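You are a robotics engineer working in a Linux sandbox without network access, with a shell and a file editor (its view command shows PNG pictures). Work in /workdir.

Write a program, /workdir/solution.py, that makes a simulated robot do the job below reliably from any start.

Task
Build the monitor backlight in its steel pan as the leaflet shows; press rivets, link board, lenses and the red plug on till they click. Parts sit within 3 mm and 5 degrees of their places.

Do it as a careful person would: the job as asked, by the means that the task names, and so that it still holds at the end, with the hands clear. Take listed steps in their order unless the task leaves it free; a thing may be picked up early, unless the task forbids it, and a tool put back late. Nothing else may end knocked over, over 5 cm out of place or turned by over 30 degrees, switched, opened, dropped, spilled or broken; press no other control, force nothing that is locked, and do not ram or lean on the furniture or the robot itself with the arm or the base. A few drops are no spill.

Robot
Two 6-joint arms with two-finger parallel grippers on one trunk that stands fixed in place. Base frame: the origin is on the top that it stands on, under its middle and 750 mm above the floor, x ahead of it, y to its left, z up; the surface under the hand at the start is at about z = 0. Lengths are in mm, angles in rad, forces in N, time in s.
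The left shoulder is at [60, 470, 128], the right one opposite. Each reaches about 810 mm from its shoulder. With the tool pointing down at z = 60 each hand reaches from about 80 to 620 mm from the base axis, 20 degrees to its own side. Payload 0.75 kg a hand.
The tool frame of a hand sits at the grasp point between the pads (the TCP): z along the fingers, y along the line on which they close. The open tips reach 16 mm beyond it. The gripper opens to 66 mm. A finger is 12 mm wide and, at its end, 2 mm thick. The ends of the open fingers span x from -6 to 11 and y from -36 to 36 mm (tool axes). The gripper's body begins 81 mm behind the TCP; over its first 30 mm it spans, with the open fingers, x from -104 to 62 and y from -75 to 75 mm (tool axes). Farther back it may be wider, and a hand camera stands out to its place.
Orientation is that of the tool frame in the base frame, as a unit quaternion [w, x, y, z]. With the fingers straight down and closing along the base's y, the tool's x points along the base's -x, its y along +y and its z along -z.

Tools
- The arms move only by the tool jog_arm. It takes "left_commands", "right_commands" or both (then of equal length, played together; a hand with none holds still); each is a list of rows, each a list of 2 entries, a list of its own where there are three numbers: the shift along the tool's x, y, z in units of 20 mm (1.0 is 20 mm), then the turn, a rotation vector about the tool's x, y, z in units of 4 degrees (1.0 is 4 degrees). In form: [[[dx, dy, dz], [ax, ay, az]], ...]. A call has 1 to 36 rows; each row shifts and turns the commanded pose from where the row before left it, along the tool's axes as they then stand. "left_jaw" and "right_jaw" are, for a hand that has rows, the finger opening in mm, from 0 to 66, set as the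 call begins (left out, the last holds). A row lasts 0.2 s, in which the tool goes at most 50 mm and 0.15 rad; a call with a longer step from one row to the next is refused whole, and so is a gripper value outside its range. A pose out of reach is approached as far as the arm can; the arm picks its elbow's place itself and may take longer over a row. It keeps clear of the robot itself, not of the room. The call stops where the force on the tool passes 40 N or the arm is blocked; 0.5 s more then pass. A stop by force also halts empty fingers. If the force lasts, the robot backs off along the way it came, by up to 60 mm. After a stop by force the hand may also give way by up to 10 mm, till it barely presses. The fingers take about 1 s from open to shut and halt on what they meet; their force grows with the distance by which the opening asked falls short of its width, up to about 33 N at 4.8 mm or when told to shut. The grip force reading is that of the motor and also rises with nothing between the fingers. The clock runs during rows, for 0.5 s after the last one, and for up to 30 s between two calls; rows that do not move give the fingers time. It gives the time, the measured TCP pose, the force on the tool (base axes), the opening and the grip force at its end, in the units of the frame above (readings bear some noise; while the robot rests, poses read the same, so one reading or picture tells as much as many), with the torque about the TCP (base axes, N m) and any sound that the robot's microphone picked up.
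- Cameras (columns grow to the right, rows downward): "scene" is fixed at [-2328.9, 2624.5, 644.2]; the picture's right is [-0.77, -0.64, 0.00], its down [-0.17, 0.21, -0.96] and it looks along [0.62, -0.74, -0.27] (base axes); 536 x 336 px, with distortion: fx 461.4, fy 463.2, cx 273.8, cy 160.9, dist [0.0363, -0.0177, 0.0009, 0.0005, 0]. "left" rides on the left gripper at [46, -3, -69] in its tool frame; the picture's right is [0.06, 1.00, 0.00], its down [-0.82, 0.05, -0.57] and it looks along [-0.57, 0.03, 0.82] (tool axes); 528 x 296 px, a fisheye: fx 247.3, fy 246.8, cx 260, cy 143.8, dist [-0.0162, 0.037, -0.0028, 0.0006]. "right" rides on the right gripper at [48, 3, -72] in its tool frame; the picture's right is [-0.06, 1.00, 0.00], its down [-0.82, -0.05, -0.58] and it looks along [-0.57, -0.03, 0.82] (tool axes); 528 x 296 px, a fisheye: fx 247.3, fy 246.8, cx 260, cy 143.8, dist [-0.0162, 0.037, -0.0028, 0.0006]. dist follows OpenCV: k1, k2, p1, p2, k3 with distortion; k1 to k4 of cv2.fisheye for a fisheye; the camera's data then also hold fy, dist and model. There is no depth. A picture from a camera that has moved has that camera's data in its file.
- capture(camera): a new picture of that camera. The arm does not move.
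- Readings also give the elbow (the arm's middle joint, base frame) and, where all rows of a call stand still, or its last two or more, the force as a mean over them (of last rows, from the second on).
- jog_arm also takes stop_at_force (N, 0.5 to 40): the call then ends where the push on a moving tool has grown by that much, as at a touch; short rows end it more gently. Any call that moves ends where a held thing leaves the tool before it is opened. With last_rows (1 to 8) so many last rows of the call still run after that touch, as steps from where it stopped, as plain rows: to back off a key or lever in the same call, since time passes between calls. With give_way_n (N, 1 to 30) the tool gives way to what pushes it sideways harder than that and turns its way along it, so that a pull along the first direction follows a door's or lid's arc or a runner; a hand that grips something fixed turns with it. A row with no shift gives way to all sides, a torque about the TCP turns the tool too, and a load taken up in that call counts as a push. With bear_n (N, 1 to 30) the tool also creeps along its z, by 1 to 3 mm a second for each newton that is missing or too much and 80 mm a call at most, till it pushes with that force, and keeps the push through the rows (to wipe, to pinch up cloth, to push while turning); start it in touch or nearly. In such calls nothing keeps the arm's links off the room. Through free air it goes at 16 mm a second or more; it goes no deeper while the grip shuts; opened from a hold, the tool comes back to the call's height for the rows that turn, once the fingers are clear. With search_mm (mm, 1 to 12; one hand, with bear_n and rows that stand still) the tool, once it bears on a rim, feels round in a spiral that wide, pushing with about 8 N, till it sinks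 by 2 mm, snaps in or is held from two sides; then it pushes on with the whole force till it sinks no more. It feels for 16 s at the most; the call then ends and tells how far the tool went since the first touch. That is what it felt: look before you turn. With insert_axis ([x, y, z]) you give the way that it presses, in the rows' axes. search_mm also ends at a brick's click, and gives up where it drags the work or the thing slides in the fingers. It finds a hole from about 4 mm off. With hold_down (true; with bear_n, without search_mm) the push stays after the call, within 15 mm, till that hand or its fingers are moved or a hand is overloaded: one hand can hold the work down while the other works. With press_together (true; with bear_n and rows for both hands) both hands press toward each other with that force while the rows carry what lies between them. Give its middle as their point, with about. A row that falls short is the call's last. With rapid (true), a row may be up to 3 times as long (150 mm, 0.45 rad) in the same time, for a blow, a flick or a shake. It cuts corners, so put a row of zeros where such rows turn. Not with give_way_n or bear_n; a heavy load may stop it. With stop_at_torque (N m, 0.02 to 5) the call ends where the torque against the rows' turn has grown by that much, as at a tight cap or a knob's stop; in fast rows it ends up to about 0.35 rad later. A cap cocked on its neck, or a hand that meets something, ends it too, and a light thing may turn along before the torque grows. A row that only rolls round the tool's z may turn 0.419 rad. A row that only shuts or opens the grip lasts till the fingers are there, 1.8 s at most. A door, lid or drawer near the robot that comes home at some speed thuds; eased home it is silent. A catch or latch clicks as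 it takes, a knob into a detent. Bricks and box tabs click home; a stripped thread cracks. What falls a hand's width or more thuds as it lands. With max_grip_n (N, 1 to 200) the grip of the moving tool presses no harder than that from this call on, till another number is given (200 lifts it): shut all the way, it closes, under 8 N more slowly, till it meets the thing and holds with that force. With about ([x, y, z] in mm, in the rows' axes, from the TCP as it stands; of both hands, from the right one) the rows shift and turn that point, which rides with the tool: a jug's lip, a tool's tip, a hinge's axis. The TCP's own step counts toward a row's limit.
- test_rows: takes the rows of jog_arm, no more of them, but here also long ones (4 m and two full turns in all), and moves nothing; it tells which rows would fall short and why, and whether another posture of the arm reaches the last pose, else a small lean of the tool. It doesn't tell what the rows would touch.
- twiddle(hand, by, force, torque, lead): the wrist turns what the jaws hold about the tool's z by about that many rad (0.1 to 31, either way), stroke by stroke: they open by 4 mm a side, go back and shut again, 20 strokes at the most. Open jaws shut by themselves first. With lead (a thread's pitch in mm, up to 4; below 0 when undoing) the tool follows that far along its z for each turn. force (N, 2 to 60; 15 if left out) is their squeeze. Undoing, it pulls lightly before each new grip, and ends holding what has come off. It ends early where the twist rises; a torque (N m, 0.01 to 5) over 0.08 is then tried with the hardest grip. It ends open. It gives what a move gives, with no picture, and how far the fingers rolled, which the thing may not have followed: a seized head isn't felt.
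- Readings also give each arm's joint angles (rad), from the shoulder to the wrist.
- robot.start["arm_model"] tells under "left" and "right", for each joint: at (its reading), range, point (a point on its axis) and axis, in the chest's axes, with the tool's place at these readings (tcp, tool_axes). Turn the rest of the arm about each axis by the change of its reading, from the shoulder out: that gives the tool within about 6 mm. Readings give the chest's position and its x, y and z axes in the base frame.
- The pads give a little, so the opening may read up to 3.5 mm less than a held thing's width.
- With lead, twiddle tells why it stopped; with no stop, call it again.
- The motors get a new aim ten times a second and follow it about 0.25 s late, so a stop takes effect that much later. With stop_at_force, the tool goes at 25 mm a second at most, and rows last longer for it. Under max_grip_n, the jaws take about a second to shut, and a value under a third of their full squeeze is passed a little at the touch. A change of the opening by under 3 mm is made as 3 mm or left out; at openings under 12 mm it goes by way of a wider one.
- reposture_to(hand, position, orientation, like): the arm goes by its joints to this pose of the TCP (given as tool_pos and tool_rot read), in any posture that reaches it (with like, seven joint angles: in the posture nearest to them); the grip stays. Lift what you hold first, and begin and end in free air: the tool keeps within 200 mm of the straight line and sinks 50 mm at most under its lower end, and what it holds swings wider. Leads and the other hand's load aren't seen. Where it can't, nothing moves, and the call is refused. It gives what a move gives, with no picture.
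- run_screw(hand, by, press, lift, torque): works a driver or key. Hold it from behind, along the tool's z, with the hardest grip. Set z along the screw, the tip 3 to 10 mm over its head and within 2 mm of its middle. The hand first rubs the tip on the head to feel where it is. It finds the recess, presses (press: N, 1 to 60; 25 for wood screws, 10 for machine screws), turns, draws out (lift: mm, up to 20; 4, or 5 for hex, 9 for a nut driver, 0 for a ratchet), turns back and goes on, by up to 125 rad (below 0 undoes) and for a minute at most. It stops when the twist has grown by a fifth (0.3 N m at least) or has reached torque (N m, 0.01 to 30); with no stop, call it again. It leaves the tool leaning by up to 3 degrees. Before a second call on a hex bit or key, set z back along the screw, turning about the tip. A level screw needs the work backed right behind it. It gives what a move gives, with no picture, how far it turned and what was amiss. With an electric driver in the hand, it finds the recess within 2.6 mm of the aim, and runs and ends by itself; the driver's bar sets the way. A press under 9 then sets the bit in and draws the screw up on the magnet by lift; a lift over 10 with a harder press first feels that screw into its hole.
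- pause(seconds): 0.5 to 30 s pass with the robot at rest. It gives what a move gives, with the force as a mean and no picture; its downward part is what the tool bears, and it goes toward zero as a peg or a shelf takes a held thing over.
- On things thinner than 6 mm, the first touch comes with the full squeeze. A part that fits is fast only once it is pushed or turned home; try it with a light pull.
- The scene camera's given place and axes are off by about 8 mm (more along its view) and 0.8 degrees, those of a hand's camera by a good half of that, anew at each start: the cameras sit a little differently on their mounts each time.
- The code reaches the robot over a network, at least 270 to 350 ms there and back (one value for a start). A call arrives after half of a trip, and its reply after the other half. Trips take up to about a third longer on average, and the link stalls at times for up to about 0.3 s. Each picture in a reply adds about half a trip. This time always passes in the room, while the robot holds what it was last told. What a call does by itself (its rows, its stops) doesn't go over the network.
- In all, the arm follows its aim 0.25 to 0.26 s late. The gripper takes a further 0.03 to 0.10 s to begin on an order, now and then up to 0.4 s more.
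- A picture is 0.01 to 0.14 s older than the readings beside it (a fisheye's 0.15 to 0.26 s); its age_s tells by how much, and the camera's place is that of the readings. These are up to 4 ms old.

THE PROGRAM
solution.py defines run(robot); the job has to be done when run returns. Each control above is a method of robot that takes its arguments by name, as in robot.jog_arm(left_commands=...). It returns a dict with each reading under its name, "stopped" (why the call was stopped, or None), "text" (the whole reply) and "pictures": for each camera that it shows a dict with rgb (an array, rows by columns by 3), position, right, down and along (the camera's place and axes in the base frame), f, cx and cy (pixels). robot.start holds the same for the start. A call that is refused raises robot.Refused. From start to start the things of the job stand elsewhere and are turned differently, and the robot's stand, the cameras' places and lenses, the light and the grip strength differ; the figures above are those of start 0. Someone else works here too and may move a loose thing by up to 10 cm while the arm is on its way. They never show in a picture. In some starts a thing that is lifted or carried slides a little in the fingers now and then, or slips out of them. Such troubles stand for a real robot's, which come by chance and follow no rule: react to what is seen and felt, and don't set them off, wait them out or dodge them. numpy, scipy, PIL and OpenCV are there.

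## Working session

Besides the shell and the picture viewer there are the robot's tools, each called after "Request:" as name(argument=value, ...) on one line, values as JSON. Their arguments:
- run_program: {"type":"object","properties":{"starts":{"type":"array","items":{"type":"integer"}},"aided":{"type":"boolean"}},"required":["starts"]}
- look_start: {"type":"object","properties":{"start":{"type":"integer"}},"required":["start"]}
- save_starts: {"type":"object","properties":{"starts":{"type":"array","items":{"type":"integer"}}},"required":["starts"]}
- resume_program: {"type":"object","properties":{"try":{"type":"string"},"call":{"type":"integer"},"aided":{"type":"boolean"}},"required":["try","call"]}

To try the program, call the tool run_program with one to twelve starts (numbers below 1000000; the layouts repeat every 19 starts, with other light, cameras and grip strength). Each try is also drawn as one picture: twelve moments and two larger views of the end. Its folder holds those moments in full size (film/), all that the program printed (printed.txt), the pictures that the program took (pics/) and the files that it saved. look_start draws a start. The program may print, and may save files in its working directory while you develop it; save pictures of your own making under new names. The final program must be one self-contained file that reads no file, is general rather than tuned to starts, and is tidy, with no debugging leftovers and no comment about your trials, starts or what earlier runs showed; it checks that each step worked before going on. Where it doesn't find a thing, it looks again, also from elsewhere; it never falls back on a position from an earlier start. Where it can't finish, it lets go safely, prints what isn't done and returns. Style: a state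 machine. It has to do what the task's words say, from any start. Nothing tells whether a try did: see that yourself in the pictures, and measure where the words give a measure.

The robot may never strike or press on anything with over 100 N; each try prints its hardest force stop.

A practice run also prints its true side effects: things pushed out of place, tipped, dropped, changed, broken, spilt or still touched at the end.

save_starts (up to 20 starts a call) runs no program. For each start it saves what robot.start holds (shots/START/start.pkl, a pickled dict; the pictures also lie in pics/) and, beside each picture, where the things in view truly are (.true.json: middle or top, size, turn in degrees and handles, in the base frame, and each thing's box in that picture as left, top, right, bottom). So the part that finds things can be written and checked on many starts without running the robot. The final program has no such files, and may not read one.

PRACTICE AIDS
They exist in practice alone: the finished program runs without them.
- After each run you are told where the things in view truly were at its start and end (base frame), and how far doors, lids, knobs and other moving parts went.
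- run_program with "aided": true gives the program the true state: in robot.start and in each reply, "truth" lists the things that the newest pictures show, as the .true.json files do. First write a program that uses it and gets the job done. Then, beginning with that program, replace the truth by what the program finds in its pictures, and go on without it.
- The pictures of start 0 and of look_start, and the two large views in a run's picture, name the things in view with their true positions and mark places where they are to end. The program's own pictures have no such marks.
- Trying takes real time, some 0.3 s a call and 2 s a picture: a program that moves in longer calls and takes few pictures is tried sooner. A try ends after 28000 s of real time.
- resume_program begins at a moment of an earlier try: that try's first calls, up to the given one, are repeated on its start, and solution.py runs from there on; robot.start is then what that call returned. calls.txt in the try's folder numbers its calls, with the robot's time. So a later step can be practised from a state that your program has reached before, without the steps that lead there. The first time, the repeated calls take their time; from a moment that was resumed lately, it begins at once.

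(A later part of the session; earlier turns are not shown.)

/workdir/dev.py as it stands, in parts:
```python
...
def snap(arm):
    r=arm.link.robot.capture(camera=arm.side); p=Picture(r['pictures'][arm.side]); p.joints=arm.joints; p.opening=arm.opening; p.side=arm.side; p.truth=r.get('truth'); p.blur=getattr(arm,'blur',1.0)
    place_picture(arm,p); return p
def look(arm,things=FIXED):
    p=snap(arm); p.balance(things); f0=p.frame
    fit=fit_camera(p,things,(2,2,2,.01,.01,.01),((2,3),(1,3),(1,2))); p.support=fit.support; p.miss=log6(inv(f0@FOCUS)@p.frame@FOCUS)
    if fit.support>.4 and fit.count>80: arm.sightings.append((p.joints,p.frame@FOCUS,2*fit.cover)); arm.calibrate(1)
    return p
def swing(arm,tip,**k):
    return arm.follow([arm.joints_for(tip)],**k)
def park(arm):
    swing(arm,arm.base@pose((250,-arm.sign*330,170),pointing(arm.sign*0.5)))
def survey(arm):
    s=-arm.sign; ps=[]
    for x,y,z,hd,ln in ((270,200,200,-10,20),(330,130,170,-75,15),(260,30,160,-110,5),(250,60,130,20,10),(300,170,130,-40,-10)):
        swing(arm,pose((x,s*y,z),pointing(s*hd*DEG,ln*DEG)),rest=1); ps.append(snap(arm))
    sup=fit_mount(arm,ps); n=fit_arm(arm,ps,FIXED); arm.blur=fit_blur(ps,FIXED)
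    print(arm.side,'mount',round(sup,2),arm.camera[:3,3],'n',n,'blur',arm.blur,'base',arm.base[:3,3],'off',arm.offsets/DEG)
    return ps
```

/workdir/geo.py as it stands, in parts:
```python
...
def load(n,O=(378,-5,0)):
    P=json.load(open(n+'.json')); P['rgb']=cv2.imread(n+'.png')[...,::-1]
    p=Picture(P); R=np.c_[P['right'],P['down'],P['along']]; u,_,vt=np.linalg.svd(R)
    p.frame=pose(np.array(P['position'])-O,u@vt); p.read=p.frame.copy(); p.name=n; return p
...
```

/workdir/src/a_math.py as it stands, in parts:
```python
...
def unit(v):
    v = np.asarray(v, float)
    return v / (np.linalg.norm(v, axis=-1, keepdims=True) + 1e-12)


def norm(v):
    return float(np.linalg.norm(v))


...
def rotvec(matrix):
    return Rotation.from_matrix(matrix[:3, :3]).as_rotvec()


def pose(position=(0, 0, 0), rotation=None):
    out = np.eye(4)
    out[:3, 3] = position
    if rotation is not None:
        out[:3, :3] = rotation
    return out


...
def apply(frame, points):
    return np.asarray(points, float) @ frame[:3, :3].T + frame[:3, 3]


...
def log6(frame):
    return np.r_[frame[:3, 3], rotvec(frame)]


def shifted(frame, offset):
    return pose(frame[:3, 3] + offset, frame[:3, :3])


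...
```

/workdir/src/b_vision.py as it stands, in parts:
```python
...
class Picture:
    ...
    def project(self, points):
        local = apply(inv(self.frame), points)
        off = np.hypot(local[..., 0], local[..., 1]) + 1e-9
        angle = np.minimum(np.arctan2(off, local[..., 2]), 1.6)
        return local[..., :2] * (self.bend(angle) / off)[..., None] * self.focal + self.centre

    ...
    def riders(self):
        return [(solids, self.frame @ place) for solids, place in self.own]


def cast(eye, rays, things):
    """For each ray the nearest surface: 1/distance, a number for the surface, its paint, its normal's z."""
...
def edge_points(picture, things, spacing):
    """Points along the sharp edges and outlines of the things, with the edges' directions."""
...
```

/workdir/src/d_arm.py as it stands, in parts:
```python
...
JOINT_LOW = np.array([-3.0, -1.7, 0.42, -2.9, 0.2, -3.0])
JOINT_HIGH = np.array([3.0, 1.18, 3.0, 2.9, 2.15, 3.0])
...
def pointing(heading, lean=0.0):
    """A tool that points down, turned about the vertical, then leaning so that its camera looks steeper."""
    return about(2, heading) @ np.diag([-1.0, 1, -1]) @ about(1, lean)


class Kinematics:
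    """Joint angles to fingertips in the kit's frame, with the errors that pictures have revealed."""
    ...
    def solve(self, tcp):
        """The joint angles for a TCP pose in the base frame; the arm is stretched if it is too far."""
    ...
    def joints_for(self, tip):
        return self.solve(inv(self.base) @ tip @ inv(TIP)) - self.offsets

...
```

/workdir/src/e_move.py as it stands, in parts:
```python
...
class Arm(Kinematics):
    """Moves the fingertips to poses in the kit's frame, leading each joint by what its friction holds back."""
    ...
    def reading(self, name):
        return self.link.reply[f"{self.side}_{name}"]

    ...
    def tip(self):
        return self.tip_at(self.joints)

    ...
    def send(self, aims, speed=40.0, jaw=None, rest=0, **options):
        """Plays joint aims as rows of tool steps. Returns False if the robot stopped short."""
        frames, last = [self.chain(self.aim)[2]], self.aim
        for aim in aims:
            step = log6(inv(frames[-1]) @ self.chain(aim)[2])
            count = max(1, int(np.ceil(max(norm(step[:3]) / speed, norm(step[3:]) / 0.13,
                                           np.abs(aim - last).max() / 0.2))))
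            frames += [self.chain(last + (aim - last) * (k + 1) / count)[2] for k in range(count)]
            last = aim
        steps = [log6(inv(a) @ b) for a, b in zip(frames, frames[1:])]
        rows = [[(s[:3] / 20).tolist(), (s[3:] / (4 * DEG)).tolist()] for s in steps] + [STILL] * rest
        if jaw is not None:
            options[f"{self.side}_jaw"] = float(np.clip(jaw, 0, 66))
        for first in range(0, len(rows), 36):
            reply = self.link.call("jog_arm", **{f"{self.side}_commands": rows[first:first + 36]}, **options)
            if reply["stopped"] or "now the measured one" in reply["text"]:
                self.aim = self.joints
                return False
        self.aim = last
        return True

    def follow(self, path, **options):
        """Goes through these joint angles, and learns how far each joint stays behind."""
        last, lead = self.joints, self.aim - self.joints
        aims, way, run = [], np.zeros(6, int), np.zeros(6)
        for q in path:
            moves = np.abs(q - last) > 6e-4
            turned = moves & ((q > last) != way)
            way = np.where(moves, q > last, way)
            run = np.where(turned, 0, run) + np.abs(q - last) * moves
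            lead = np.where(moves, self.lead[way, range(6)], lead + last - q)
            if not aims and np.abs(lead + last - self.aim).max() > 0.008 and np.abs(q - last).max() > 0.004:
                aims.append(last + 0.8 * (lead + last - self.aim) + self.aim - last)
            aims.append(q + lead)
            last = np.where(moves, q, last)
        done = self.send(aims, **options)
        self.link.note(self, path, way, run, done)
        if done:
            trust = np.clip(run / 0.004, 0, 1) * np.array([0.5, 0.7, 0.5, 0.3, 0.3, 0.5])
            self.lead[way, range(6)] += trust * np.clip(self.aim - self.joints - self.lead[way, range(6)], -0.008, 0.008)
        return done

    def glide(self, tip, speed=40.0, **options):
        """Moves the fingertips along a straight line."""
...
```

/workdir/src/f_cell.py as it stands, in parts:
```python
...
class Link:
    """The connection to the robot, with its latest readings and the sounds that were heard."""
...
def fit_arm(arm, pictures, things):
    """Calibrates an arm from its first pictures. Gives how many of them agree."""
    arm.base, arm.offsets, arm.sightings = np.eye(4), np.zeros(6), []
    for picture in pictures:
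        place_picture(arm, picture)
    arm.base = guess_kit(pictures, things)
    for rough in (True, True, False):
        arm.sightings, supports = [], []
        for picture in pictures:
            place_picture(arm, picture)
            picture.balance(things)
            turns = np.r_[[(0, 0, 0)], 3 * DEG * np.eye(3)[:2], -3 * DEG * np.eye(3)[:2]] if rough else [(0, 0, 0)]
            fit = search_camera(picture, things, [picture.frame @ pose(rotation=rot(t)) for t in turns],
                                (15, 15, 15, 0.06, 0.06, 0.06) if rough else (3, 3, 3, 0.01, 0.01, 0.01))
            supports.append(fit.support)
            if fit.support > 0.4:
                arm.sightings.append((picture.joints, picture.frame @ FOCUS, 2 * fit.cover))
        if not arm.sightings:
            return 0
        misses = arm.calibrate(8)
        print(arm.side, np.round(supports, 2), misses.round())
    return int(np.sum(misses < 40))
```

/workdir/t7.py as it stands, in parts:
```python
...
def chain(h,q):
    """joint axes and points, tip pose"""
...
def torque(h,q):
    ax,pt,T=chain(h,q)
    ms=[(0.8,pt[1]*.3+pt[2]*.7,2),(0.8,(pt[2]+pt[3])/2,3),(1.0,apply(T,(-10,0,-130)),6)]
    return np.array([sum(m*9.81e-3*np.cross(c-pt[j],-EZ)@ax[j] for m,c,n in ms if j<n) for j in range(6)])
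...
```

```bash
cd /workdir
cat > t9.py <<'E'
from dev import *
import t7
for run in ('007_start1','007_start4'):
    o=pickle.load(open(f'runs/{run}/out.pkl','rb')); log=[l for l in o['log'] if l['side']=='right']; K=Kinematics('right')
    E=[];T=[];G=[]
    for l in log:
        ax,pt,tcp=K.chain(l['q']); J=np.r_[np.cross(ax,tcp[:3,3]-pt).T/1000,ax.T]
        T.append(J.T@np.r_[l['force'],l['torque']]); E.append((l['aim']-l['q'])*1000); G.append(t7.torque('right',l['q']))
    E,T,G=map(np.array,(E,T,G))
    for j in range(6):
        A=np.c_[E[:,j],np.ones(len(E)),G[:,j]]; x=np.linalg.lstsq(A,T[:,j],rcond=None)[0]
        m=np.array([l['run'][j]>.01 for l in log]); w=np.array([l['way'][j] for l in log])
        print(run,j,'k',(x[0]*1000).round(),x[1:],'res',(T[:,j]-A@x).std().round(3),'T std',T[:,j].std().round(2),'| e+',E[m&(w==1),j].mean().round(1),E[m&(w==1),j].std().round(1),'e-',E[m&(w==0),j].mean().round(1),E[m&(w==0),j].std().round(1),'| T+',T[m&(w==1),j].mean().round(2),T[m&(w==1),j].std().round(2),'T-',T[m&(w==0),j].mean().round(2),T[m&(w==0),j].std().round(2))
    for j in (1,2,4): print(j,' '.join('%d/%.1f'%(e,t) for e,t in zip(E[7:40,j],T[7:40,j])))
E
python3 t9.py
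```

```text
007_start1 0 k -18.0 [-0.06  0.  ] res 0.224 T std 0.24 | e+ 1.6 3.0 e- -4.5 3.5 | T+ -0.05 0.21 T- 0.04 0.21
007_start1 1 k -38.0 [ 0.15 -0.04] res 0.673 T std 0.79 | e+ 6.5 3.9 e- -15.0 7.7 | T+ -0.26 0.79 T- 0.69 0.62
007_start1 2 k -87.0 [-3.63  1.01] res 0.902 T std 1.23 | e+ 12.6 7.1 e- -6.3 6.2 | T+ -1.04 0.54 T- 1.24 0.72
007_start1 3 k -4.0 [-0.03  0.17] res 0.111 T std 0.11 | e+ 1.1 4.4 e- -2.7 0.9 | T+ 0.03 0.11 T- 0.02 0.03
007_start1 4 k 14.0 [ 0.19 -3.21] res 0.73 T std 0.75 | e+ 2.1 5.8 e- -6.0 5.1 | T+ 0.43 0.71 T- -0.21 0.56
007_start1 5 k -5.0 [0.01 0.39] res 0.044 T std 0.05 | e+ 5.1 4.0 e- -7.9 4.2 | T+ -0.05 0.02 T- 0.06 0.02
1 2/-1.4 -16/-0.5 -17/0.0 -20/-0.0 -23/1.2 6/-0.8 -18/1.3 -29/0.3 1/-1.0 1/-0.6 2/-0.1 2/-0.1 1/-0.6 10/-1.3 -14/0.7 6/0.8 2/-0.5 2/-1.0 -23/1.2 -16/-0.1 6/-0.7 6/1.0 4/0.9 4/0.9 4/-0.2 10/-1.2 -16/1.2 4/0.6 3/-1.2 -1/-0.1 0/0.1 0/-0.1 0/-1.2
2 16/-1.1 16/-1.6 11/-1.9 8/-1.9 1/0.3 6/-0.5 -5/0.8 27/-1.7 13/-0.9 10/-0.5 8/-0.1 8/0.6 9/0.0 3/-0.6 -13/0.4 -3/2.0 18/-0.6 15/-0.8 -1/0.4 2/-2.0 5/-0.6 -6/2.3 0/2.1 -1/2.2 0/-0.8 6/-1.2 -5/1.0 0/2.1 18/-0.8 14/0.8 12/-0.1 11/-0.2 11/-1.2
4 -8/-0.2 -6/-1.1 -2/-1.7 -2/-1.6 -9/-0.4 -2/0.0 2/0.1 -13/-1.4 -6/-0.2 -2/-0.1 -9/0.1 -12/0.5 -7/0.4 -1/0.2 4/-0.1 -2/1.1 -13/-0.1 -6/-0.1 1/-0.3 1/-1.4 0/-0.1 -3/1.2 -7/1.1 -5/1.1 4/-0.4 -1/-0.3 4/0.1 -5/1.3 -9/0.0 -8/0.6 -6/-0.0 -9/-0.1 -9/-0.3
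007_start4 0 k -10.0 [0. 0.] res 0.269 T std 0.27 | e+ 1.4 2.9 e- -4.4 1.3 | T+ 0.01 0.32 T- 0.13 0.33
007_start4 1 k -49.0 [-0.29  0.02] res 0.569 T std 0.77 | e+ 4.5 4.7 e- -15.4 6.1 | T+ -0.25 0.73 T- 0.74 0.62
007_start4 2 k -89.0 [-6.45  1.68] res 0.867 T std 1.11 | e+ 8.0 4.5 e- -6.2 5.8 | T+ -0.93 0.6 T- 1.16 0.69
007_start4 3 k -13.0 [ 0.11 -0.21] res 0.118 T std 0.13 | e+ 9.1 3.0 e- 1.1 0.3 | T+ -0.06 0.09 T- 0.08 0.01
007_start4 4 k -26.0 [ 0.34 -5.06] res 0.633 T std 0.68 | e+ 1.4 2.9 e- -2.7 4.3 | T+ 0.37 0.67 T- -0.2 0.59
007_start4 5 k -7.0 [-0.01 -2.75] res 0.048 T std 0.06 | e+ 2.2 2.8 e- -12.7 3.4 | T+ -0.08 0.02 T- 0.07 0.02
1 0/-1.2 2/-0.4 2/-0.5 -14/0.8 2/0.7 2/-0.7 -24/1.0 -14/-0.0 10/-0.8 8/-0.2 5/-0.2 3/0.6 2/-0.1 5/-0.4 -17/0.9 -15/1.4 4/-0.6 6/-1.1 -20/1.5 -19/-0.3 2/-1.0 -19/0.7 -19/0.2 -20/0.4 -19/0.4 6/-1.0 -17/1.1 3/0.6 0/-1.1 0/-0.7 -2/0.3 -2/-0.6 -2/-0.6
2 13/-0.7 10/-0.2 3/-0.1 6/1.3 -3/2.3 10/-0.4 -2/0.2 3/-2.1 4/-0.5 1/0.4 1/0.8 1/1.6 2/1.1 9/-0.3 -6/0.3 2/1.1 11/-0.1 4/-0.7 -2/1.1 10/-2.0 12/-0.9 10/-0.6 7/-1.6 6/-1.1 7/-1.4 2/-1.1 -8/0.4 -3/2.0 11/-0.5 7/-0.8 5/1.4 3/-0.9 0/-0.9
4 -7/0.0 -3/0.1 1/0.1 -7/0.6 0/1.5 -5/0.1 0/-0.4 0/-1.5 -3/-0.0 0/0.4 -5/0.7 -5/0.9 -7/0.8 -5/0.1 1/-0.3 -5/0.2 -4/0.2 1/0.0 -2/0.1 -1/-1.3 -7/-0.1 -4/-0.8 0/-1.1 0/-1.0 -1/-1.1 2/-0.3 2/-0.3 -1/1.2 -6/0.1 1/-0.2 -5/0.8 2/-0.4 6/-0.4
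```

```bash
cd /workdir && cat > solution.py <<'E'
import sys; sys.path.insert(0,'/workdir')
from dev import *
def run(robot):
    link=Link(robot); L,R=Arm('left',link),Arm('right',link); out=[]
    arm=R; swing(arm,pose((330,-120,90),pointing(0.8)),rest=3)
    def rec(tag): out.append((tag,arm.aim.copy(),arm.joints,arm.tcp,np.array(arm.reading('joint angles'))[[0,1,3,4,5,6]]))
    mid=np.array([0,-6,0,0,-2,0])/1000
    arm.send([arm.joints+mid],rest=2); rec('c')
    for i in range(10): arm.send([arm.aim+np.array([0,0,0,0,0,1e-4*(-1)**i])]); rec('tiny')
    for j in (4,3,0,2):
        for s in [1]*12+[-1]*6:
            arm.send([arm.aim+np.eye(6)[j]*.001*s*(1 if j in(0,2) else 1.5)]); rec('j%d'%j)
    pickle.dump(out,open('out.pkl','wb'))
E
cat > t9.py <<'E'
from dev import *
import glob
o=pickle.load(open(sorted(glob.glob('runs/*/out.pkl'))[-1],'rb'))
for tag in dict.fromkeys(x[0] for x in o):
    if tag=='c': continue
    i0=[x[0] for x in o].index(tag)-1; xs=[x for x in o if x[0]==tag]; print(tag,'lead',(o[i0][1]-o[i0][2])*1000)
    for j in range(6): print('  ',j,' '.join('%5.1f'%((x[2][j]-o[i0][2][j])*1000) for x in xs))
E
```

```text
(no output)
```

Request:
run_program(starts=[0])

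```text
start 0: the program ran to its end; ended at 89 s after 84 calls; force stops 0; side effects: none; picture: runs/008_start0/film.png
truly, at the start (base frame, mm): white light bar middle [378.0, 180.0, 19.0], turned 0.0 degrees; white light bar middle [378.0, 245.0, 19.0], turned 0.0 degrees; round lens middle [474.0, 29.0, 12.0], turned 139.0 degrees; round lens middle [411.0, -237.0, 12.0], turned 120.0 degrees; round lens middle [395.0, -331.0, 9.0], turned 1.0 degrees; black push rivet middle [428.0, -146.0, 13.0], turned -64.0 degrees; round lens middle [518.0, -159.0, 12.0], turned 158.0 degrees; round lens middle [481.0, -331.0, 9.0], turned 111.0 degrees; round lens middle [544.0, -315.0, 9.0], turned 24.0 degrees; black push rivet middle [358.0, -255.0, 17.0], turned -90.0 degrees; green link board middle [296.0, -285.0, 15.0], turned 90.0 degrees; red power plug middle [430.0, 135.0, 13.0], turned -62.0 degrees; red power lead middle [438.0, 109.0, 29.0]; steel backlight pan middle [378.0, -5.0, 17.0], turned -90.0 degrees; black kit board middle [378.0, -5.0, 8.0], turned -90.0 degrees; leaflet middle [646.0, -5.0, 133.0], turned -90.0 degrees
truly, at the end (base frame, mm): white light bar middle [378.0, 180.0, 19.0], turned 0.0 degrees; white light bar middle [378.0, 245.0, 19.0], turned 0.0 degrees; round lens middle [474.0, 29.0, 12.0], turned 139.0 degrees; round lens middle [411.0, -237.0, 12.0], turned 120.0 degrees; round lens middle [395.0, -331.0, 9.0], turned 1.0 degrees; black push rivet middle [428.0, -146.0, 13.0], turned -64.0 degrees; round lens middle [481.0, -331.0, 9.0], turned 111.0 degrees; round lens middle [544.0, -315.0, 9.0], turned 24.0 degrees; black push rivet middle [358.0, -255.0, 17.0], turned -90.0 degrees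; green link board middle [296.0, -285.0, 15.0], turned 90.0 degrees; red power plug middle [430.0, 135.0, 13.0], turned -62.0 degrees; steel backlight pan middle [378.0, -5.0, 17.0], turned -90.0 degrees; black kit board middle [378.0, -5.0, 8.0], turned -90.0 degrees; red power lead middle [438.0, 109.0, 29.0]; leaflet middle [646.0, -5.0, 133.0], turned -90.0 degrees; black parts tray middle [393.0, -255.0, -215.0], turned -90.0 degrees
```

```bash
cd /workdir && python3 t9.py
```

```text
tiny lead [-0.27 -6.33  0.51 -1.02 -3.92  4.48]
   0   0.0  -0.5  -0.7  -0.7  -0.7  -0.9  -0.9  -0.9  -0.9  -1.1
   1   0.0  -1.6  -1.9  -1.9  -1.6  -1.4  -1.5  -1.0  -1.0  -0.9
   2   0.0   2.4   2.6   2.6   1.7   1.4   1.2   0.5   0.5  -0.0
   3   0.0   0.8   0.8   0.8   0.8   0.8   0.8   0.8   0.8   0.8
   4   0.0  -3.6  -3.4  -3.4  -2.9  -2.8  -2.5  -2.2  -2.2  -1.8
   5   0.0  -0.7  -0.9  -0.9  -0.9  -1.1   0.7   0.7   0.7   0.5
j4 lead [ 0.82 -5.43  0.51 -1.81 -2.1   3.95]
   0  -0.8  -1.0  -1.0  -1.0  -0.1  -0.1  -0.1  -0.1  -0.7  -0.6  -0.6  -0.6  -0.5  -0.9  -0.7  -0.5  -0.7  -0.3
   1  -0.6  -0.4  -0.4  -0.4  -0.6  -0.6  -0.7  -0.7   0.6   0.1   0.1   0.1   0.3  -0.5  -0.7   0.8  -0.8  -0.5
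   2   1.0   0.7   0.7   0.7   0.6   0.6   0.4   0.4  -0.8  -0.3  -0.3  -0.3  -0.7   0.6   0.9  -1.4   0.7   0.2
   3   1.8   1.8   1.8   1.8  -1.6  -1.6  -1.6  -1.6  -2.9  -2.9  -2.9  -2.9  -2.9  -2.1  -2.1  -2.9  -2.1  -2.1
   4  -1.3  -1.2  -1.2  -1.2   5.4   5.4   5.7   5.7  15.6  15.6  15.6  15.6  15.8  12.6  12.5  16.0  12.8  13.0
   5  -1.3  -1.5  -1.5  -1.5   4.8   6.7   6.7   6.7   7.2   7.2   7.2   7.2   7.4   6.8   6.9   4.7   4.3   6.6
j3 lead [ 1.08 -4.92  0.33  0.28 -6.08 -2.67]
   0   0.1  -0.0  -0.3  -0.3   0.3   0.3   0.4  -0.1  -0.1   0.3   0.4   0.4   0.5   0.5   0.5   0.9   1.1   0.6
   1   0.2   0.3   0.5   0.5   1.0   1.0   0.6   0.3   0.3   0.9   1.2   1.2   1.4   1.4   1.3   0.7   0.5   1.0
   2  -0.6  -1.1  -2.2  -2.2  -3.3  -3.3  -2.3  -2.3  -2.3  -3.5  -3.9  -3.9  -4.3  -4.3  -4.5  -3.5  -3.2  -4.3
   3   0.0   0.0   1.0   1.0   1.0   1.0   9.3  11.1  11.1  11.9  11.9  11.9  11.9  11.9  11.9  10.9  10.9   8.0
   4   0.4   0.8   3.4   3.4   4.0   4.0   1.2   0.5   0.5  -1.6  -1.5  -1.5  -1.3  -1.3  -1.0  -3.1  -3.2  -3.3
   5   0.1  -0.0  -0.6  -0.6   0.0   0.0   0.4  -0.6  -0.6  -0.4  -0.3  -0.3  -0.1  -0.1  -0.1   0.5   0.7  -0.8
j0 lead [ 0.44 -5.88  4.66  1.26 -2.75 -1.86]
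   0   0.0  -0.0  -0.0   0.2   1.3   0.1   1.2   1.2   1.4   1.3   2.8   5.5   5.7   6.3   6.3   6.0   6.0   6.0
   1   0.0   0.1   0.1  -0.0  -0.7  -0.6  -0.3  -0.6  -0.8  -1.1  -0.4   0.1  -0.1  -1.0  -1.1  -1.4  -1.4  -1.4
   2   0.0   0.2   0.2   0.7   2.5   2.7   2.5   3.4   3.7   4.1   3.1   2.4   2.7   4.0   3.8   4.3   4.3   4.3
   3   0.0   0.0   0.0   0.0  -1.3   1.6  -0.2  -0.2  -0.2  -0.2   0.0  -1.5  -1.5  -2.6  -2.6  -0.8  -0.8  -0.8
   4   0.0  -0.3  -0.3  -0.7  -8.0  -7.5  -6.7  -7.2  -7.3  -7.5  -2.7   3.0   2.9   0.7   1.0  -0.2  -0.2  -0.2
   5   0.0   1.8   1.8   2.0   1.6  -0.4   1.3   1.3   1.5  -1.3   0.2  -1.1  -0.9  -1.9  -1.9  -2.7  -2.7  -2.7
j2 lead [ 0.45 -4.46  0.36  2.02 -2.59  0.87]
   0   0.0  -0.2  -0.2  -0.3  -0.0   0.1   0.1   0.0   0.3   0.3   0.4   0.4   0.4  -0.1   0.0  -0.1   0.1  -0.1
   1   0.0   0.6   0.6   1.1  -0.6  -0.2  -0.1  -0.4   0.0  -0.3  -0.8  -0.7  -1.0  -0.1  -0.3  -0.4  -0.6  -1.7
   2   0.0  -0.9  -0.9  -1.4   4.0   3.5   3.7   4.1   6.3   7.2   7.9   8.0   8.9   7.8   8.1   8.7   9.0  10.0
   3   0.0   0.8   0.8   0.8  -1.0  -1.8  -1.8  -1.8   1.0   1.0   1.0   1.0   1.0   2.1   2.1   2.1   2.1   1.3
   4   0.0  -2.4  -2.4  -2.4  -5.2  -2.3  -2.6  -2.7  -4.5  -5.1  -5.3  -5.6  -6.2  -4.3  -4.4  -4.8  -4.9  -2.1
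   5   0.0  -0.5  -0.5  -0.5   0.3   0.6   0.6   0.5  -0.0   0.0   0.1   0.1   0.1  -0.8  -0.6  -0.7  -0.5  -0.5
```

```bash
cd /workdir && cat >> src/e_move.py <<'E'

    def relax(self):
        """Joint aims in the middle of each joint's friction, where they hold it best."""
        return self.joints + self.lead.mean(0)

    def settle(self, tip, across=0.6, along=0.8, tries=6):
        """Corrects the fingertips' place till it is this near, level and in height. Gives what is left."""
        for _ in range(tries):
            q, now = self.joints, self.tip
            miss, turn = tip[:3, 3] - now[:3, 3], rotvec(tip @ inv(now))
            slopes, step = self.slopes(q, now[:3, 3]), np.zeros(6)
            if norm(turn) > 1.5 * DEG:
                step = self.joints_for(tip) - q
            elif abs(miss[2]) > along or norm(miss[:2]) > 2.0:
                step[:3] = np.linalg.solve(slopes[:3, :3], miss)
            elif norm(miss[:2]) > across:
                weights = np.array([0.3, 0, 0.1, 1, 1, 0])
                step = weights * np.linalg.lstsq(slopes[:2] * weights, miss[:2], rcond=None)[0]
            else:
                break
            self.follow([q + step])
        self.goal = tip
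        return self.tip[:3, 3] - tip[:3, 3]
E
python3 - <<'E'
s=open('/workdir/src/e_move.py').read()
s=s.replace("last, lead = self.joints, self.aim - self.joints\n","last, lead = self.joints, self.lead.mean(0)\n")
s=s.replace("lead = np.where(moves, self.lead[way, range(6)], lead + last - q)","lead = np.where(moves, self.lead[way, range(6)], self.lead.mean(0) + last - q)")
open('/workdir/src/e_move.py','w').write(s)
E
cat >> dev.py <<'E'
def ok(arm,tip):
    q=arm.joints_for(tip); return np.all(q>JOINT_LOW) and np.all(q<JOINT_HIGH)
def natural(arm,p):
    d=np.array(p)-apply(arm.base,arm.shoulder); return np.arctan2(d[1],d[0])
def truth(robot,name):
    T=robot.start['truth']; O=np.array([t['centre'] for t in T if 'pan' in t['name']][0],float); O[2]=0
    return [dict(t,p=np.array(t['centre'])-O) for t in T if name in t['name']]
def grip(arm,w,rest=5,**k):
    arm.send([],jaw=w,rest=rest,**k); return arm.opening
def up(arm,z=90):
    t=arm.tip; arm.glide(shifted(t,(z-t[2,3])*EZ))
def show(arm,tag=''):
    r=arm.link.reply; ex={k:v for k,v in r.items() if not k.startswith(('left','right','chest')) and k not in('stopped','text','clock','pictures','taken','truth')}
    print(tag,arm.tip[:3,3].round(1),'w',arm.opening,'F',arm.reading('wrist_force'),r['stopped'] or '',ex or '')
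def hand_points():
    pts=[(x,y,z) for x in np.linspace(-107,59,8) for y in np.linspace(-75,75,7) for z in (-97,-127,-160)]
    pts+=[(x*k,y,z) for z,k,w in ((0,.2,35),(-20,.5,43),(-40,.8,52),(-65,1.2,60)) for x in (-24,0,20) for y in (-w,w)]
    return np.array(pts,float)
E
cat > solution.py <<'E'
import sys; sys.path.insert(0,'/workdir')
from dev import *
from scipy.spatial.distance import cdist
def run(robot):
    link=Link(robot); L,R=Arm('left',link),Arm('right',link); out={}
    park(R); survey(L); park(L); survey(R)
    rng=np.random.default_rng(1); HP=hand_points()
    def present(A,B,name,C,n=7):
        s=-B.sign
        PB=pose((-80,s*30,190),pointing(-s*np.pi/2,-60*DEG)); swing(B,shifted(PB,(0,s*100,0))); c=apply(PB,C); eye=apply(PB,B.camera[:3,3]); to=unit(eye-c)
        pts=apply(PB,HP); pics=[]; first=True
        for ang in np.linspace(5,95,n):
            for k in range(20000):
                z=rot(unit(np.cross(to,rng.normal(size=3)))*ang*DEG)@to; x=unit(np.cross(z,rng.normal(size=3))); T=pose(c,np.c_[x,np.cross(z,x),z])
                own=HP*[1,1,1]; own=own[own[:,2]<-90]
                if ok(A,T) and abs(A.joints_for(T)[3])<1.6 and A.joints_for(T)[1]>-.3 and cdist(apply(T,own),pts).min()>45 and apply(T,HP)[:,2].min()>60 and apply(T,HP)[:,0].max()<150: break
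            else: continue
            if not first: A.glide(shifted(A.tip,(0,-s*70,0)))
            swing(A,shifted(T,(0,-s*70,0)))
            if first: B.glide(PB); first=False
            A.glide(T,rest=1); p=snap(B); p.other=A.tip; p.other_opening=A.opening; pics.append(p)
        A.glide(shifted(A.tip,(0,-s*70,0))); B.glide(shifted(PB,(0,s*100,0))); park(B); out[name]=pics
    def take(A,p,hd,z,w,name):
        T=pose((p[0],p[1],z),pointing(hd)); swing(A,shifted(T,70*EZ),jaw=w); A.glide(shifted(T,30*EZ)); out[name+'_a']=look(A)
        A.glide(shifted(T,12*EZ),speed=15); A.settle(shifted(T,12*EZ),1,1.5); A.glide(T,speed=6); print(A.settle(T,1,.8)); out[name+'_b']=look(A)
        grip(A,0); show(A,name); T=A.tip; up(A,120); out[name+'_c']=snap(A); show(A); return T
    def back(A,T,w):
        swing(A,shifted(T,90*EZ)); A.glide(shifted(T,12*EZ),speed=25); A.settle(shifted(T,12*EZ)); A.glide(T,speed=5); grip(A,w); up(A,100)
    t=[t for t in truth(robot,'lens') if t['tilt']==0 and t['p'][1]<-200][0]
    T=take(R,t['p'],natural(R,t['p']),8.8,34,'lens'); present(R,L,'lens',(33,0,-28)); back(R,T,34)
    t=truth(robot,'link')[0]
    T=take(R,t['p']+[25,0,0],0.0,13,36,'link'); present(R,L,'link',(40,0,5)); back(R,T,36)
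    t=[t for t in truth(robot,'rivet') if t['tilt']==0][0]
    T=take(R,t['p'],natural(R,t['p']),19,28,'rivet'); present(R,L,'rivet',(33,0,-28),5); back(R,T,28)
    pickle.dump(out,open('out.pkl','wb'))
E
```

```text
(no output)
```

Request:
run_program(starts=[0], aided=true)

```text
start 0: the program crashed; ended at 61 s after 32 calls; force stops 0; side effects: bl lens01 is still touched; picture: runs/009_start0/film.png
truly, at the start (base frame, mm): white light bar middle [378.0, 180.0, 19.0], turned 0.0 degrees; white light bar middle [378.0, 245.0, 19.0], turned 0.0 degrees; round lens middle [474.0, 29.0, 12.0], turned 139.0 degrees; round lens middle [411.0, -237.0, 12.0], turned 120.0 degrees; round lens middle [395.0, -331.0, 9.0], turned 1.0 degrees; black push rivet middle [428.0, -146.0, 13.0], turned -64.0 degrees; round lens middle [518.0, -159.0, 12.0], turned 158.0 degrees; round lens middle [481.0, -331.0, 9.0], turned 111.0 degrees; round lens middle [544.0, -315.0, 9.0], turned 24.0 degrees; black push rivet middle [358.0, -255.0, 17.0], turned -90.0 degrees; green link board middle [296.0, -285.0, 15.0], turned 90.0 degrees; red power plug middle [430.0, 135.0, 13.0], turned -62.0 degrees; red power lead middle [438.0, 109.0, 29.0]; steel backlight pan middle [378.0, -5.0, 17.0], turned -90.0 degrees; black kit board middle [378.0, -5.0, 8.0], turned -90.0 degrees; leaflet middle [646.0, -5.0, 133.0], turned -90.0 degrees
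truly, at the end (base frame, mm): white light bar middle [378.0, 180.0, 19.0], turned 0.0 degrees; white light bar middle [378.0, 245.0, 19.0], turned 0.0 degrees; round lens middle [474.0, 29.0, 12.0], turned 139.0 degrees; round lens middle [411.0, -236.0, 122.0], turned 120.0 degrees; round lens middle [395.0, -331.0, 9.0], turned 1.0 degrees; black push rivet middle [428.0, -146.0, 13.0], turned -64.0 degrees; round lens middle [518.0, -159.0, 12.0], turned 158.0 degrees; round lens middle [481.0, -331.0, 9.0], turned 111.0 degrees; round lens middle [544.0, -315.0, 9.0], turned 24.0 degrees; black push rivet middle [358.0, -255.0, 17.0], turned -90.0 degrees; green link board middle [296.0, -285.0, 15.0], turned 90.0 degrees; red power plug middle [430.0, 135.0, 13.0], turned -62.0 degrees; yellow cloth middle [404.0, 422.0, 22.0], its own corners [[294.0, 391.0, 1.0], [417.0, 385.0, 1.0], [448.0, 503.0, 1.0], [375.0, 368.0, 22.0]], 18% lying open; steel backlight pan middle [378.0, -5.0, 17.0], turned -90.0 degrees; black kit board middle [378.0, -5.0, 8.0], turned -90.0 degrees; leaflet middle [646.0, -5.0, 133.0], turned -90.0 degrees
truly, parts that move: spares box lid flap turns from 90 (shut) to 0 (open) degrees: 0 at the start, 0 to 0 on the way, 0 at the end; spares box lid turns from 90 (shut) to 0 (open) degrees: -0 at the start, -0 to -0 on the way, -0 at the end; spares box back wall turns from 90 (shut) to 0 (open) degrees: -0 at the start, -0 to -0 on the way, -0 at the end
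left [0.94 0.89 0.94 0.93 0.94] [4. 5. 2. 3. 4.]
left [0.95 0.89 0.94 0.92 0.94] [4. 5. 2. 2. 4.]
left [0.94 0.87 0.93 0.91 0.94] [4. 5. 2. 3. 4.]
left mount 0.73 [ 49.45   0.82 -96.96] n 5 blur 0.9 base [-376.25    5.36    1.55] off [-0.    0.22  0.03  0.42  0.   -2.65]
right [0.93 0.93 0.97 0.9  0.9 ] [1. 3. 7. 1. 2.]
right [0.94 0.93 0.98 0.91 0.88] [1. 3. 7. 1. 2.]
right [0.93 0.93 0.96 0.9  0.88] [1. 3. 8. 1. 2.]
right mount 0.77 [ 39.11   3.57 -85.01] n 5 blur 0.9 base [-384.63    6.25   -0.14] off [-0.   -0.13  0.11 -2.33 -0.37  4.85]
[ 0.08 -0.   -0.08]
lens [  32.4 -231.8    8.3] w 16.0 F [1.2, -0.1, 3.9]  
 [  32.7 -231.   117.2] w 16.0 F [1.2, 1.1, -1.8]  
Traceback (most recent call last):
  File "solution.py", line 30, in run
    T=take(R,t['p'],natural(R,t['p']),8.8,34,'lens'); present(R,L,'lens',(33,0,-28)); back(R,T,34)
                                                      ~~~~~~~^^^^^^^^^^^^^^^^^^^^^^^
  File "solution.py", line 10, in present
    PB=pose((-80,s*30,190),pointing(-s*np.pi/2,-60*DEG)); swing(B,shifted(PB,(0,s*100,0))); c=apply(PB,C); eye=apply(PB,B.camera[:3,3]); to=unit(eye-c)
                                                          ~~~~~^^^^^^^^^^^^^^^^^^^^^^^^^^^
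  File "/workdir/dev.py", line 15, in swing
    return arm.follow([arm.joints_for(tip)],**k)
           ~~~~~~~~~~^^^^^^^^^^^^^^^^^^^^^^^^^^^
  File "/workdir/src/e_move.py", line 74, in follow
    done = self.send(aims, **options)
  File "/workdir/src/e_move.py", line 53, in send
    reply = self.link.call("jog_arm", **{f"{self.side}_commands": rows[first:first + 36]}, **options)
  File "/workdir/src/f_cell.py", line 12, in call
    self.reply = getattr(self.robot, name)(**arguments)
                 ~~~~~~~~~~~~~~~~~~~~~~~~~^^^^^^^^^^^^^
Refused: row 2 steps farther than a row can; nothing moved
```

```bash
cd /workdir && python3 - <<'E'
s=open('/workdir/src/e_move.py').read()
a=s.index("        frames, last = [self.chain"); b=s.index("        rows = [[(s[:3]")
s=s[:a]+'''        steps, last = [], self.aim
        for aim in aims:
            count, excess = 0, 2
            while excess > 1:
                count = max(count + 1, int(count * excess))
                frames = [self.chain(q)[2] for q in np.linspace(last, aim, count + 1)]
                piece = np.array([log6(inv(a) @ b) for a, b in zip(frames, frames[1:])])
                excess = max(np.linalg.norm(piece[:, :3], axis=1).max() / speed,
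                             np.linalg.norm(piece[:, 3:], axis=1).max() / 0.14, np.abs(aim - last).max() / count / 0.2)
            steps += list(piece)
            last = aim
'''+s[b:]
open('/workdir/src/e_move.py','w').write(s)
s=open('/workdir/src/f_cell.py').read()
s=s.replace("        print(arm.side, np.round(supports, 2), misses.round())\n","").replace("arm.sightings, supports = [], []","arm.sightings = []").replace("            supports.append(fit.support)\n","")
open('/workdir/src/f_cell.py','w').write(s)
E
```

```text
(no output)
```

Request:
run_program(starts=[0], aided=true)

```text
start 0: the program ran to its end; ended at 271 s after 121 calls; force stops 0; side effects: none; picture: runs/010_start0/film.png
truly, at the start (base frame, mm): white light bar middle [378.0, 180.0, 19.0], turned 0.0 degrees; white light bar middle [378.0, 245.0, 19.0], turned 0.0 degrees; round lens middle [474.0, 29.0, 12.0], turned 139.0 degrees; round lens middle [411.0, -237.0, 12.0], turned 120.0 degrees; round lens middle [395.0, -331.0, 9.0], turned 1.0 degrees; black push rivet middle [428.0, -146.0, 13.0], turned -64.0 degrees; round lens middle [518.0, -159.0, 12.0], turned 158.0 degrees; round lens middle [481.0, -331.0, 9.0], turned 111.0 degrees; round lens middle [544.0, -315.0, 9.0], turned 24.0 degrees; black push rivet middle [358.0, -255.0, 17.0], turned -90.0 degrees; green link board middle [296.0, -285.0, 15.0], turned 90.0 degrees; red power plug middle [430.0, 135.0, 13.0], turned -62.0 degrees; red power lead middle [438.0, 109.0, 29.0]; steel backlight pan middle [378.0, -5.0, 17.0], turned -90.0 degrees; black kit board middle [378.0, -5.0, 8.0], turned -90.0 degrees; leaflet middle [646.0, -5.0, 133.0], turned -90.0 degrees
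truly, at the end (base frame, mm): round lens middle [474.0, 29.0, 12.0], turned 139.0 degrees; round lens middle [411.0, -238.0, 12.0], turned 119.0 degrees; round lens middle [395.0, -331.0, 9.0], turned 1.0 degrees; black push rivet middle [428.0, -146.0, 13.0], turned -64.0 degrees; round lens middle [518.0, -159.0, 12.0], turned 158.0 degrees; round lens middle [481.0, -331.0, 9.0], turned 111.0 degrees; round lens middle [544.0, -315.0, 9.0], turned 24.0 degrees; black push rivet middle [386.0, -240.0, 13.0], turned -50.0 degrees; green link board middle [292.0, -283.0, 15.0], turned 89.0 degrees; yellow cloth middle [404.0, 422.0, 22.0], its own corners [[294.0, 391.0, 1.0], [417.0, 385.0, 1.0], [448.0, 503.0, 1.0], [375.0, 368.0, 22.0]], 18% lying open; black kit board middle [378.0, -5.0, 8.0], turned -90.0 degrees; steel backlight pan middle [378.0, -5.0, 17.0], turned -90.0 degrees; black parts tray middle [393.0, -255.0, -215.0], turned -90.0 degrees; capacitor pack middle [478.0, -255.0, -203.0], turned -93.0 degrees; leaflet middle [646.0, -5.0, 133.0], turned -90.0 degrees; feet carton middle [688.0, -435.0, 25.0], turned -83.0 degrees
truly, parts that move: spares box lid flap turns from 90 (shut) to 0 (open) degrees: 0 at the start, 0 to 0 on the way, 0 at the end; spares box lid turns from 90 (shut) to 0 (open) degrees: -0 at the start, -0 to -0 on the way, -0 at the end; spares box back wall turns from 90 (shut) to 0 (open) degrees: -0 at the start, -0 to -0 on the way, -0 at the end
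left mount 0.75 [ 49.52   0.68 -97.08] n 5 blur 0.9 base [-375.88    5.37    1.27] off [-0.    0.05  0.24  0.43 -0.09 -2.61]
right mount 0.77 [ 39.18   3.6  -84.9 ] n 5 blur 0.9 base [-384.18    6.44    0.04] off [ 0.   -0.21  0.26 -2.28 -0.44  4.8 ]
[ 0.75 -0.51 -0.11]
lens [  33.4 -232.6    7.6] w 16.0 F [-0.2, 0.0, 1.7]  
 [  33.  -232.2  119.2] w 16.0 F [0.5, -0.2, -1.7]  
[-0.38 -0.7   0.54]
link [ -57.6 -280.8   13.1] w 14.7 F [0.8, 0.9, 4.1]  
 [ -56.8 -279.9  120.9] w 14.7 F [0.2, 0.1, -2.5]  
[-1.06 -0.19  0.79]
rivet [ -21.5 -249.8   19.9] w 10.2 F [3.6, 0.8, 0.3]  
 [ -24.7 -251.1  120.5] w 9.9 F [1.5, -0.4, -3.6]
```

```bash
cd /workdir && cat >> dev.py <<'E'
def crop(p,centre,half=40,scale=6,gain=1.0,things=None,gamma=1.0):
    u,v=p.project(np.array(centre,float)); hx,hy=(half,half) if np.isscalar(half) else half
    M=np.array([[scale,0,(hx-u)*scale],[0,scale,(hy-v)*scale]],float)
    im=cv2.warpAffine(p.rgb[...,::-1].copy(),M,(int(2*hx*scale),int(2*hy*scale)),flags=cv2.INTER_CUBIC)
    im=np.clip(255*(np.clip(im*gain,0,255)/255)**gamma,0,255).astype(np.uint8)
    if things:
        pts=edge_points(p,things,4/scale)[0]; eye=p.frame[:3,3]
        near=cast(eye,unit(pts-eye),list(things)+p.riders())[0]; pts=pts[near*(np.linalg.norm(pts-eye,axis=1)-.6)<1]
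        for x,y in p.project(pts)@M[:,:2].T+M[:,2]:
            if 0<=x<im.shape[1]-1 and 0<=y<im.shape[0]-1: im[int(round(y)),int(round(x))]=(0,255,0)
    return im
def grid(ims,cols,out='/workdir/v/a.png'):
    ims=list(ims)
    while len(ims)%cols: ims.append(ims[0]*0)
    cv2.imwrite(out,np.vstack([np.hstack(ims[i:i+cols]) for i in range(0,len(ims),cols)]))
E
cat > t9.py <<'E'
from dev import *
o=pickle.load(open('runs/010_start0/out.pkl','rb'))
ims=[crop(p,p.other[:3,3],45,4,1.2,gamma=.8) for p in o['lens']]+[crop(o['lens_c'],(o['lens_c'].frame@inv(Kinematics('right').camera))[:3,3],45,4,1.2,gamma=.8)]
ims+=[crop(p,p.other[:3,3],45,4,1.5,gamma=.6) for p in o['rivet']]+[crop(o[k],(o[k].frame@inv(Kinematics('right').camera))[:3,3],45,4,1.5,gamma=.6) for k in ('rivet_b','rivet_c')]
grid(ims,5)
grid([crop(p,p.other[:3,3],(130,100),2.2,1.2,gamma=.8) for p in o['link']],3,'v/b.png')
E
python3 t9.py
```

```text
(no output)
```

View /workdir/v/a.png

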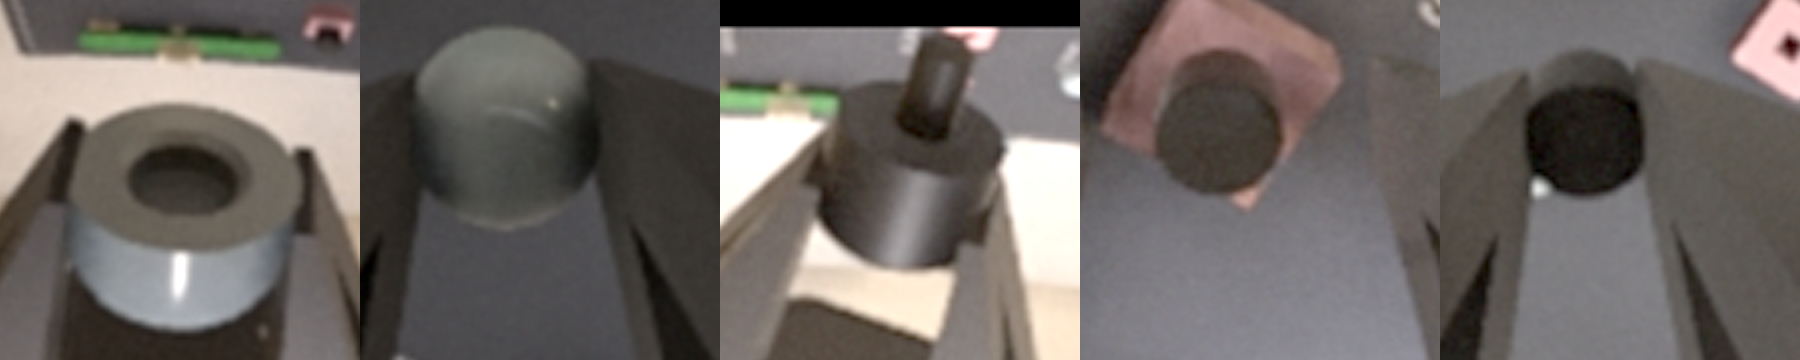

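View /workdir/v/b.png

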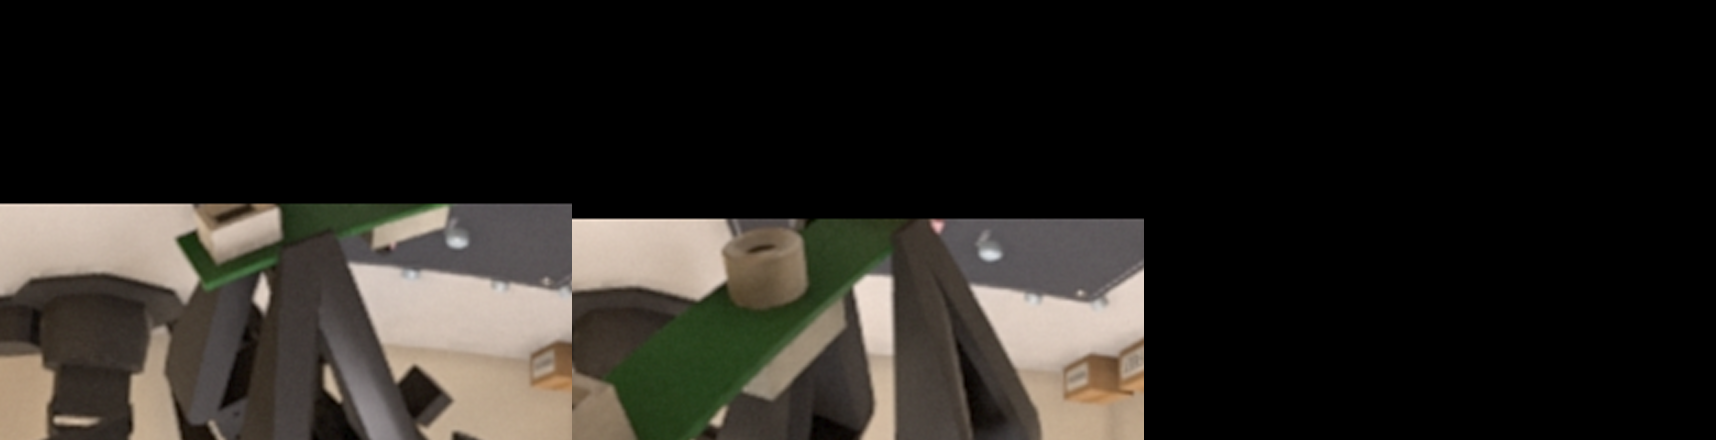

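```bash
cd /workdir && cat > t9.py <<'E'
from dev import *
o=pickle.load(open('runs/010_start0/out.pkl','rb'))
ims=[crop(o[k],c,(110,90),2.7,1.1,gamma=.8) for k,c in (('link_a',(-82,-280,15)),('link_b',(-82,-280,15)),('link_c',(-70,-280,122)))]
grid(ims,3)
print([ (p.other[:3,3]) for p in o['link']])
E
python3 t9.py; ls runs/002_start0/pics runs/003_start0/pics runs/004_start0/pics | grep png | tr '\n' ' '
```

```text
[array([-83.12,  44.93, 147.26]), array([-76.  ,  57.61, 151.77])]
000_left.png 000_right.png 000_scene.png 002_left.png 005_left.png 008_left.png 010_left.png 012_left.png 016_right.png 018_right.png 021_right.png 000_left.png 000_right.png 000_scene.png 003_left.png 006_left.png 008_left.png 010_left.png 013_left.png 015_left.png 017_left.png 020_left.png 022_left.png 025_left.png 027_left.png 029_left.png 032_left.png 034_left.png 038_right.png 040_right.png 042_right.png 045_right.png 047_right.png 049_right.png 052_right.png 055_right.png 057_right.png 060_right.png 062_right.png 000_left.png 000_right.png 000_scene.png 003_left.png 006_left.png 008_left.png 011_left.png 013_left.png 016_left.png 018_left.png 022_right.png 024_right.png 027_right.png 029_right.png 032_right.png 034_right.png 037_right.png 039_right.png 042_right.png 044_right.png 050_left.png 052_left.png 
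```

View /workdir/v/a.png

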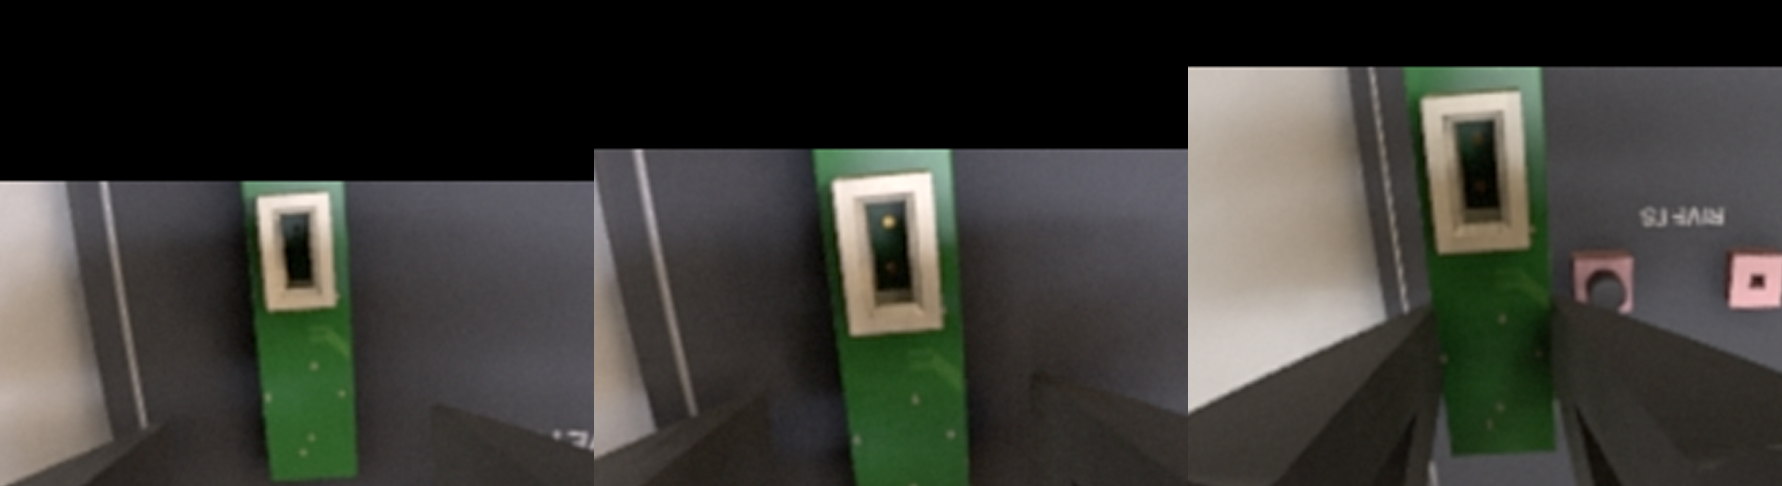

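```bash
cd /workdir
cat > solution.py <<'E'
import sys; sys.path.insert(0,'/workdir')
from dev import *
def run(robot):
    link=Link(robot); L,R=Arm('left',link),Arm('right',link); out={}
    rng=np.random.default_rng(1)
    def views(A,name,c,spec):
        out[name]=[]; c=np.array(c,float); n=natural(A,c)
        for hd,ln,C in spec:
            for k in range(60):
                Rm=pointing(n+(hd+rng.normal()*k)*DEG,ln*DEG*(1-k/100)); T=pose(c-Rm@C,Rm); T[2,3]=max(T[2,3],45)
                if ok(A,T) and A.joints_for(T)[1]>-.3 and apply(T,hand_points())[:,0].max()<200: break
            else: continue
            swing(A,shifted(T,30*EZ)); A.glide(T); out[name].append(look(A))
        up(A,120)
    S=[(-130,-30,(25,0,30)),(-70,25,(10,0,30)),(-20,-35,(25,0,30)),(30,10,(10,0,30)),(80,-35,(25,0,30)),(140,0,(15,0,30))]
    park(L); survey(R)
    t=truth(robot,'link')[0]
    views(R,'link',t['p'],[(a,b,(15,0,50)) for a,b,_ in S])
    if t['tilt']==0:
        t=[t for t in truth(robot,'lens') if t['tilt']==0 and t['p'][1]<-200][0]; views(R,'lens',t['p'],S[1:5])
        t=[t for t in truth(robot,'rivet') if t['tilt']>45][0]; views(R,'rivet',t['p'],S)
        park(R); survey(L)
        views(L,'plug',truth(robot,'plug')[0]['p'],S)
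        views(L,'bar',(-60,200,17),S[::2]); views(L,'bar2',(50,200,17),S[1::2])
    pickle.dump(out,open('out.pkl','wb'))
E
```

```text
(no output)
```

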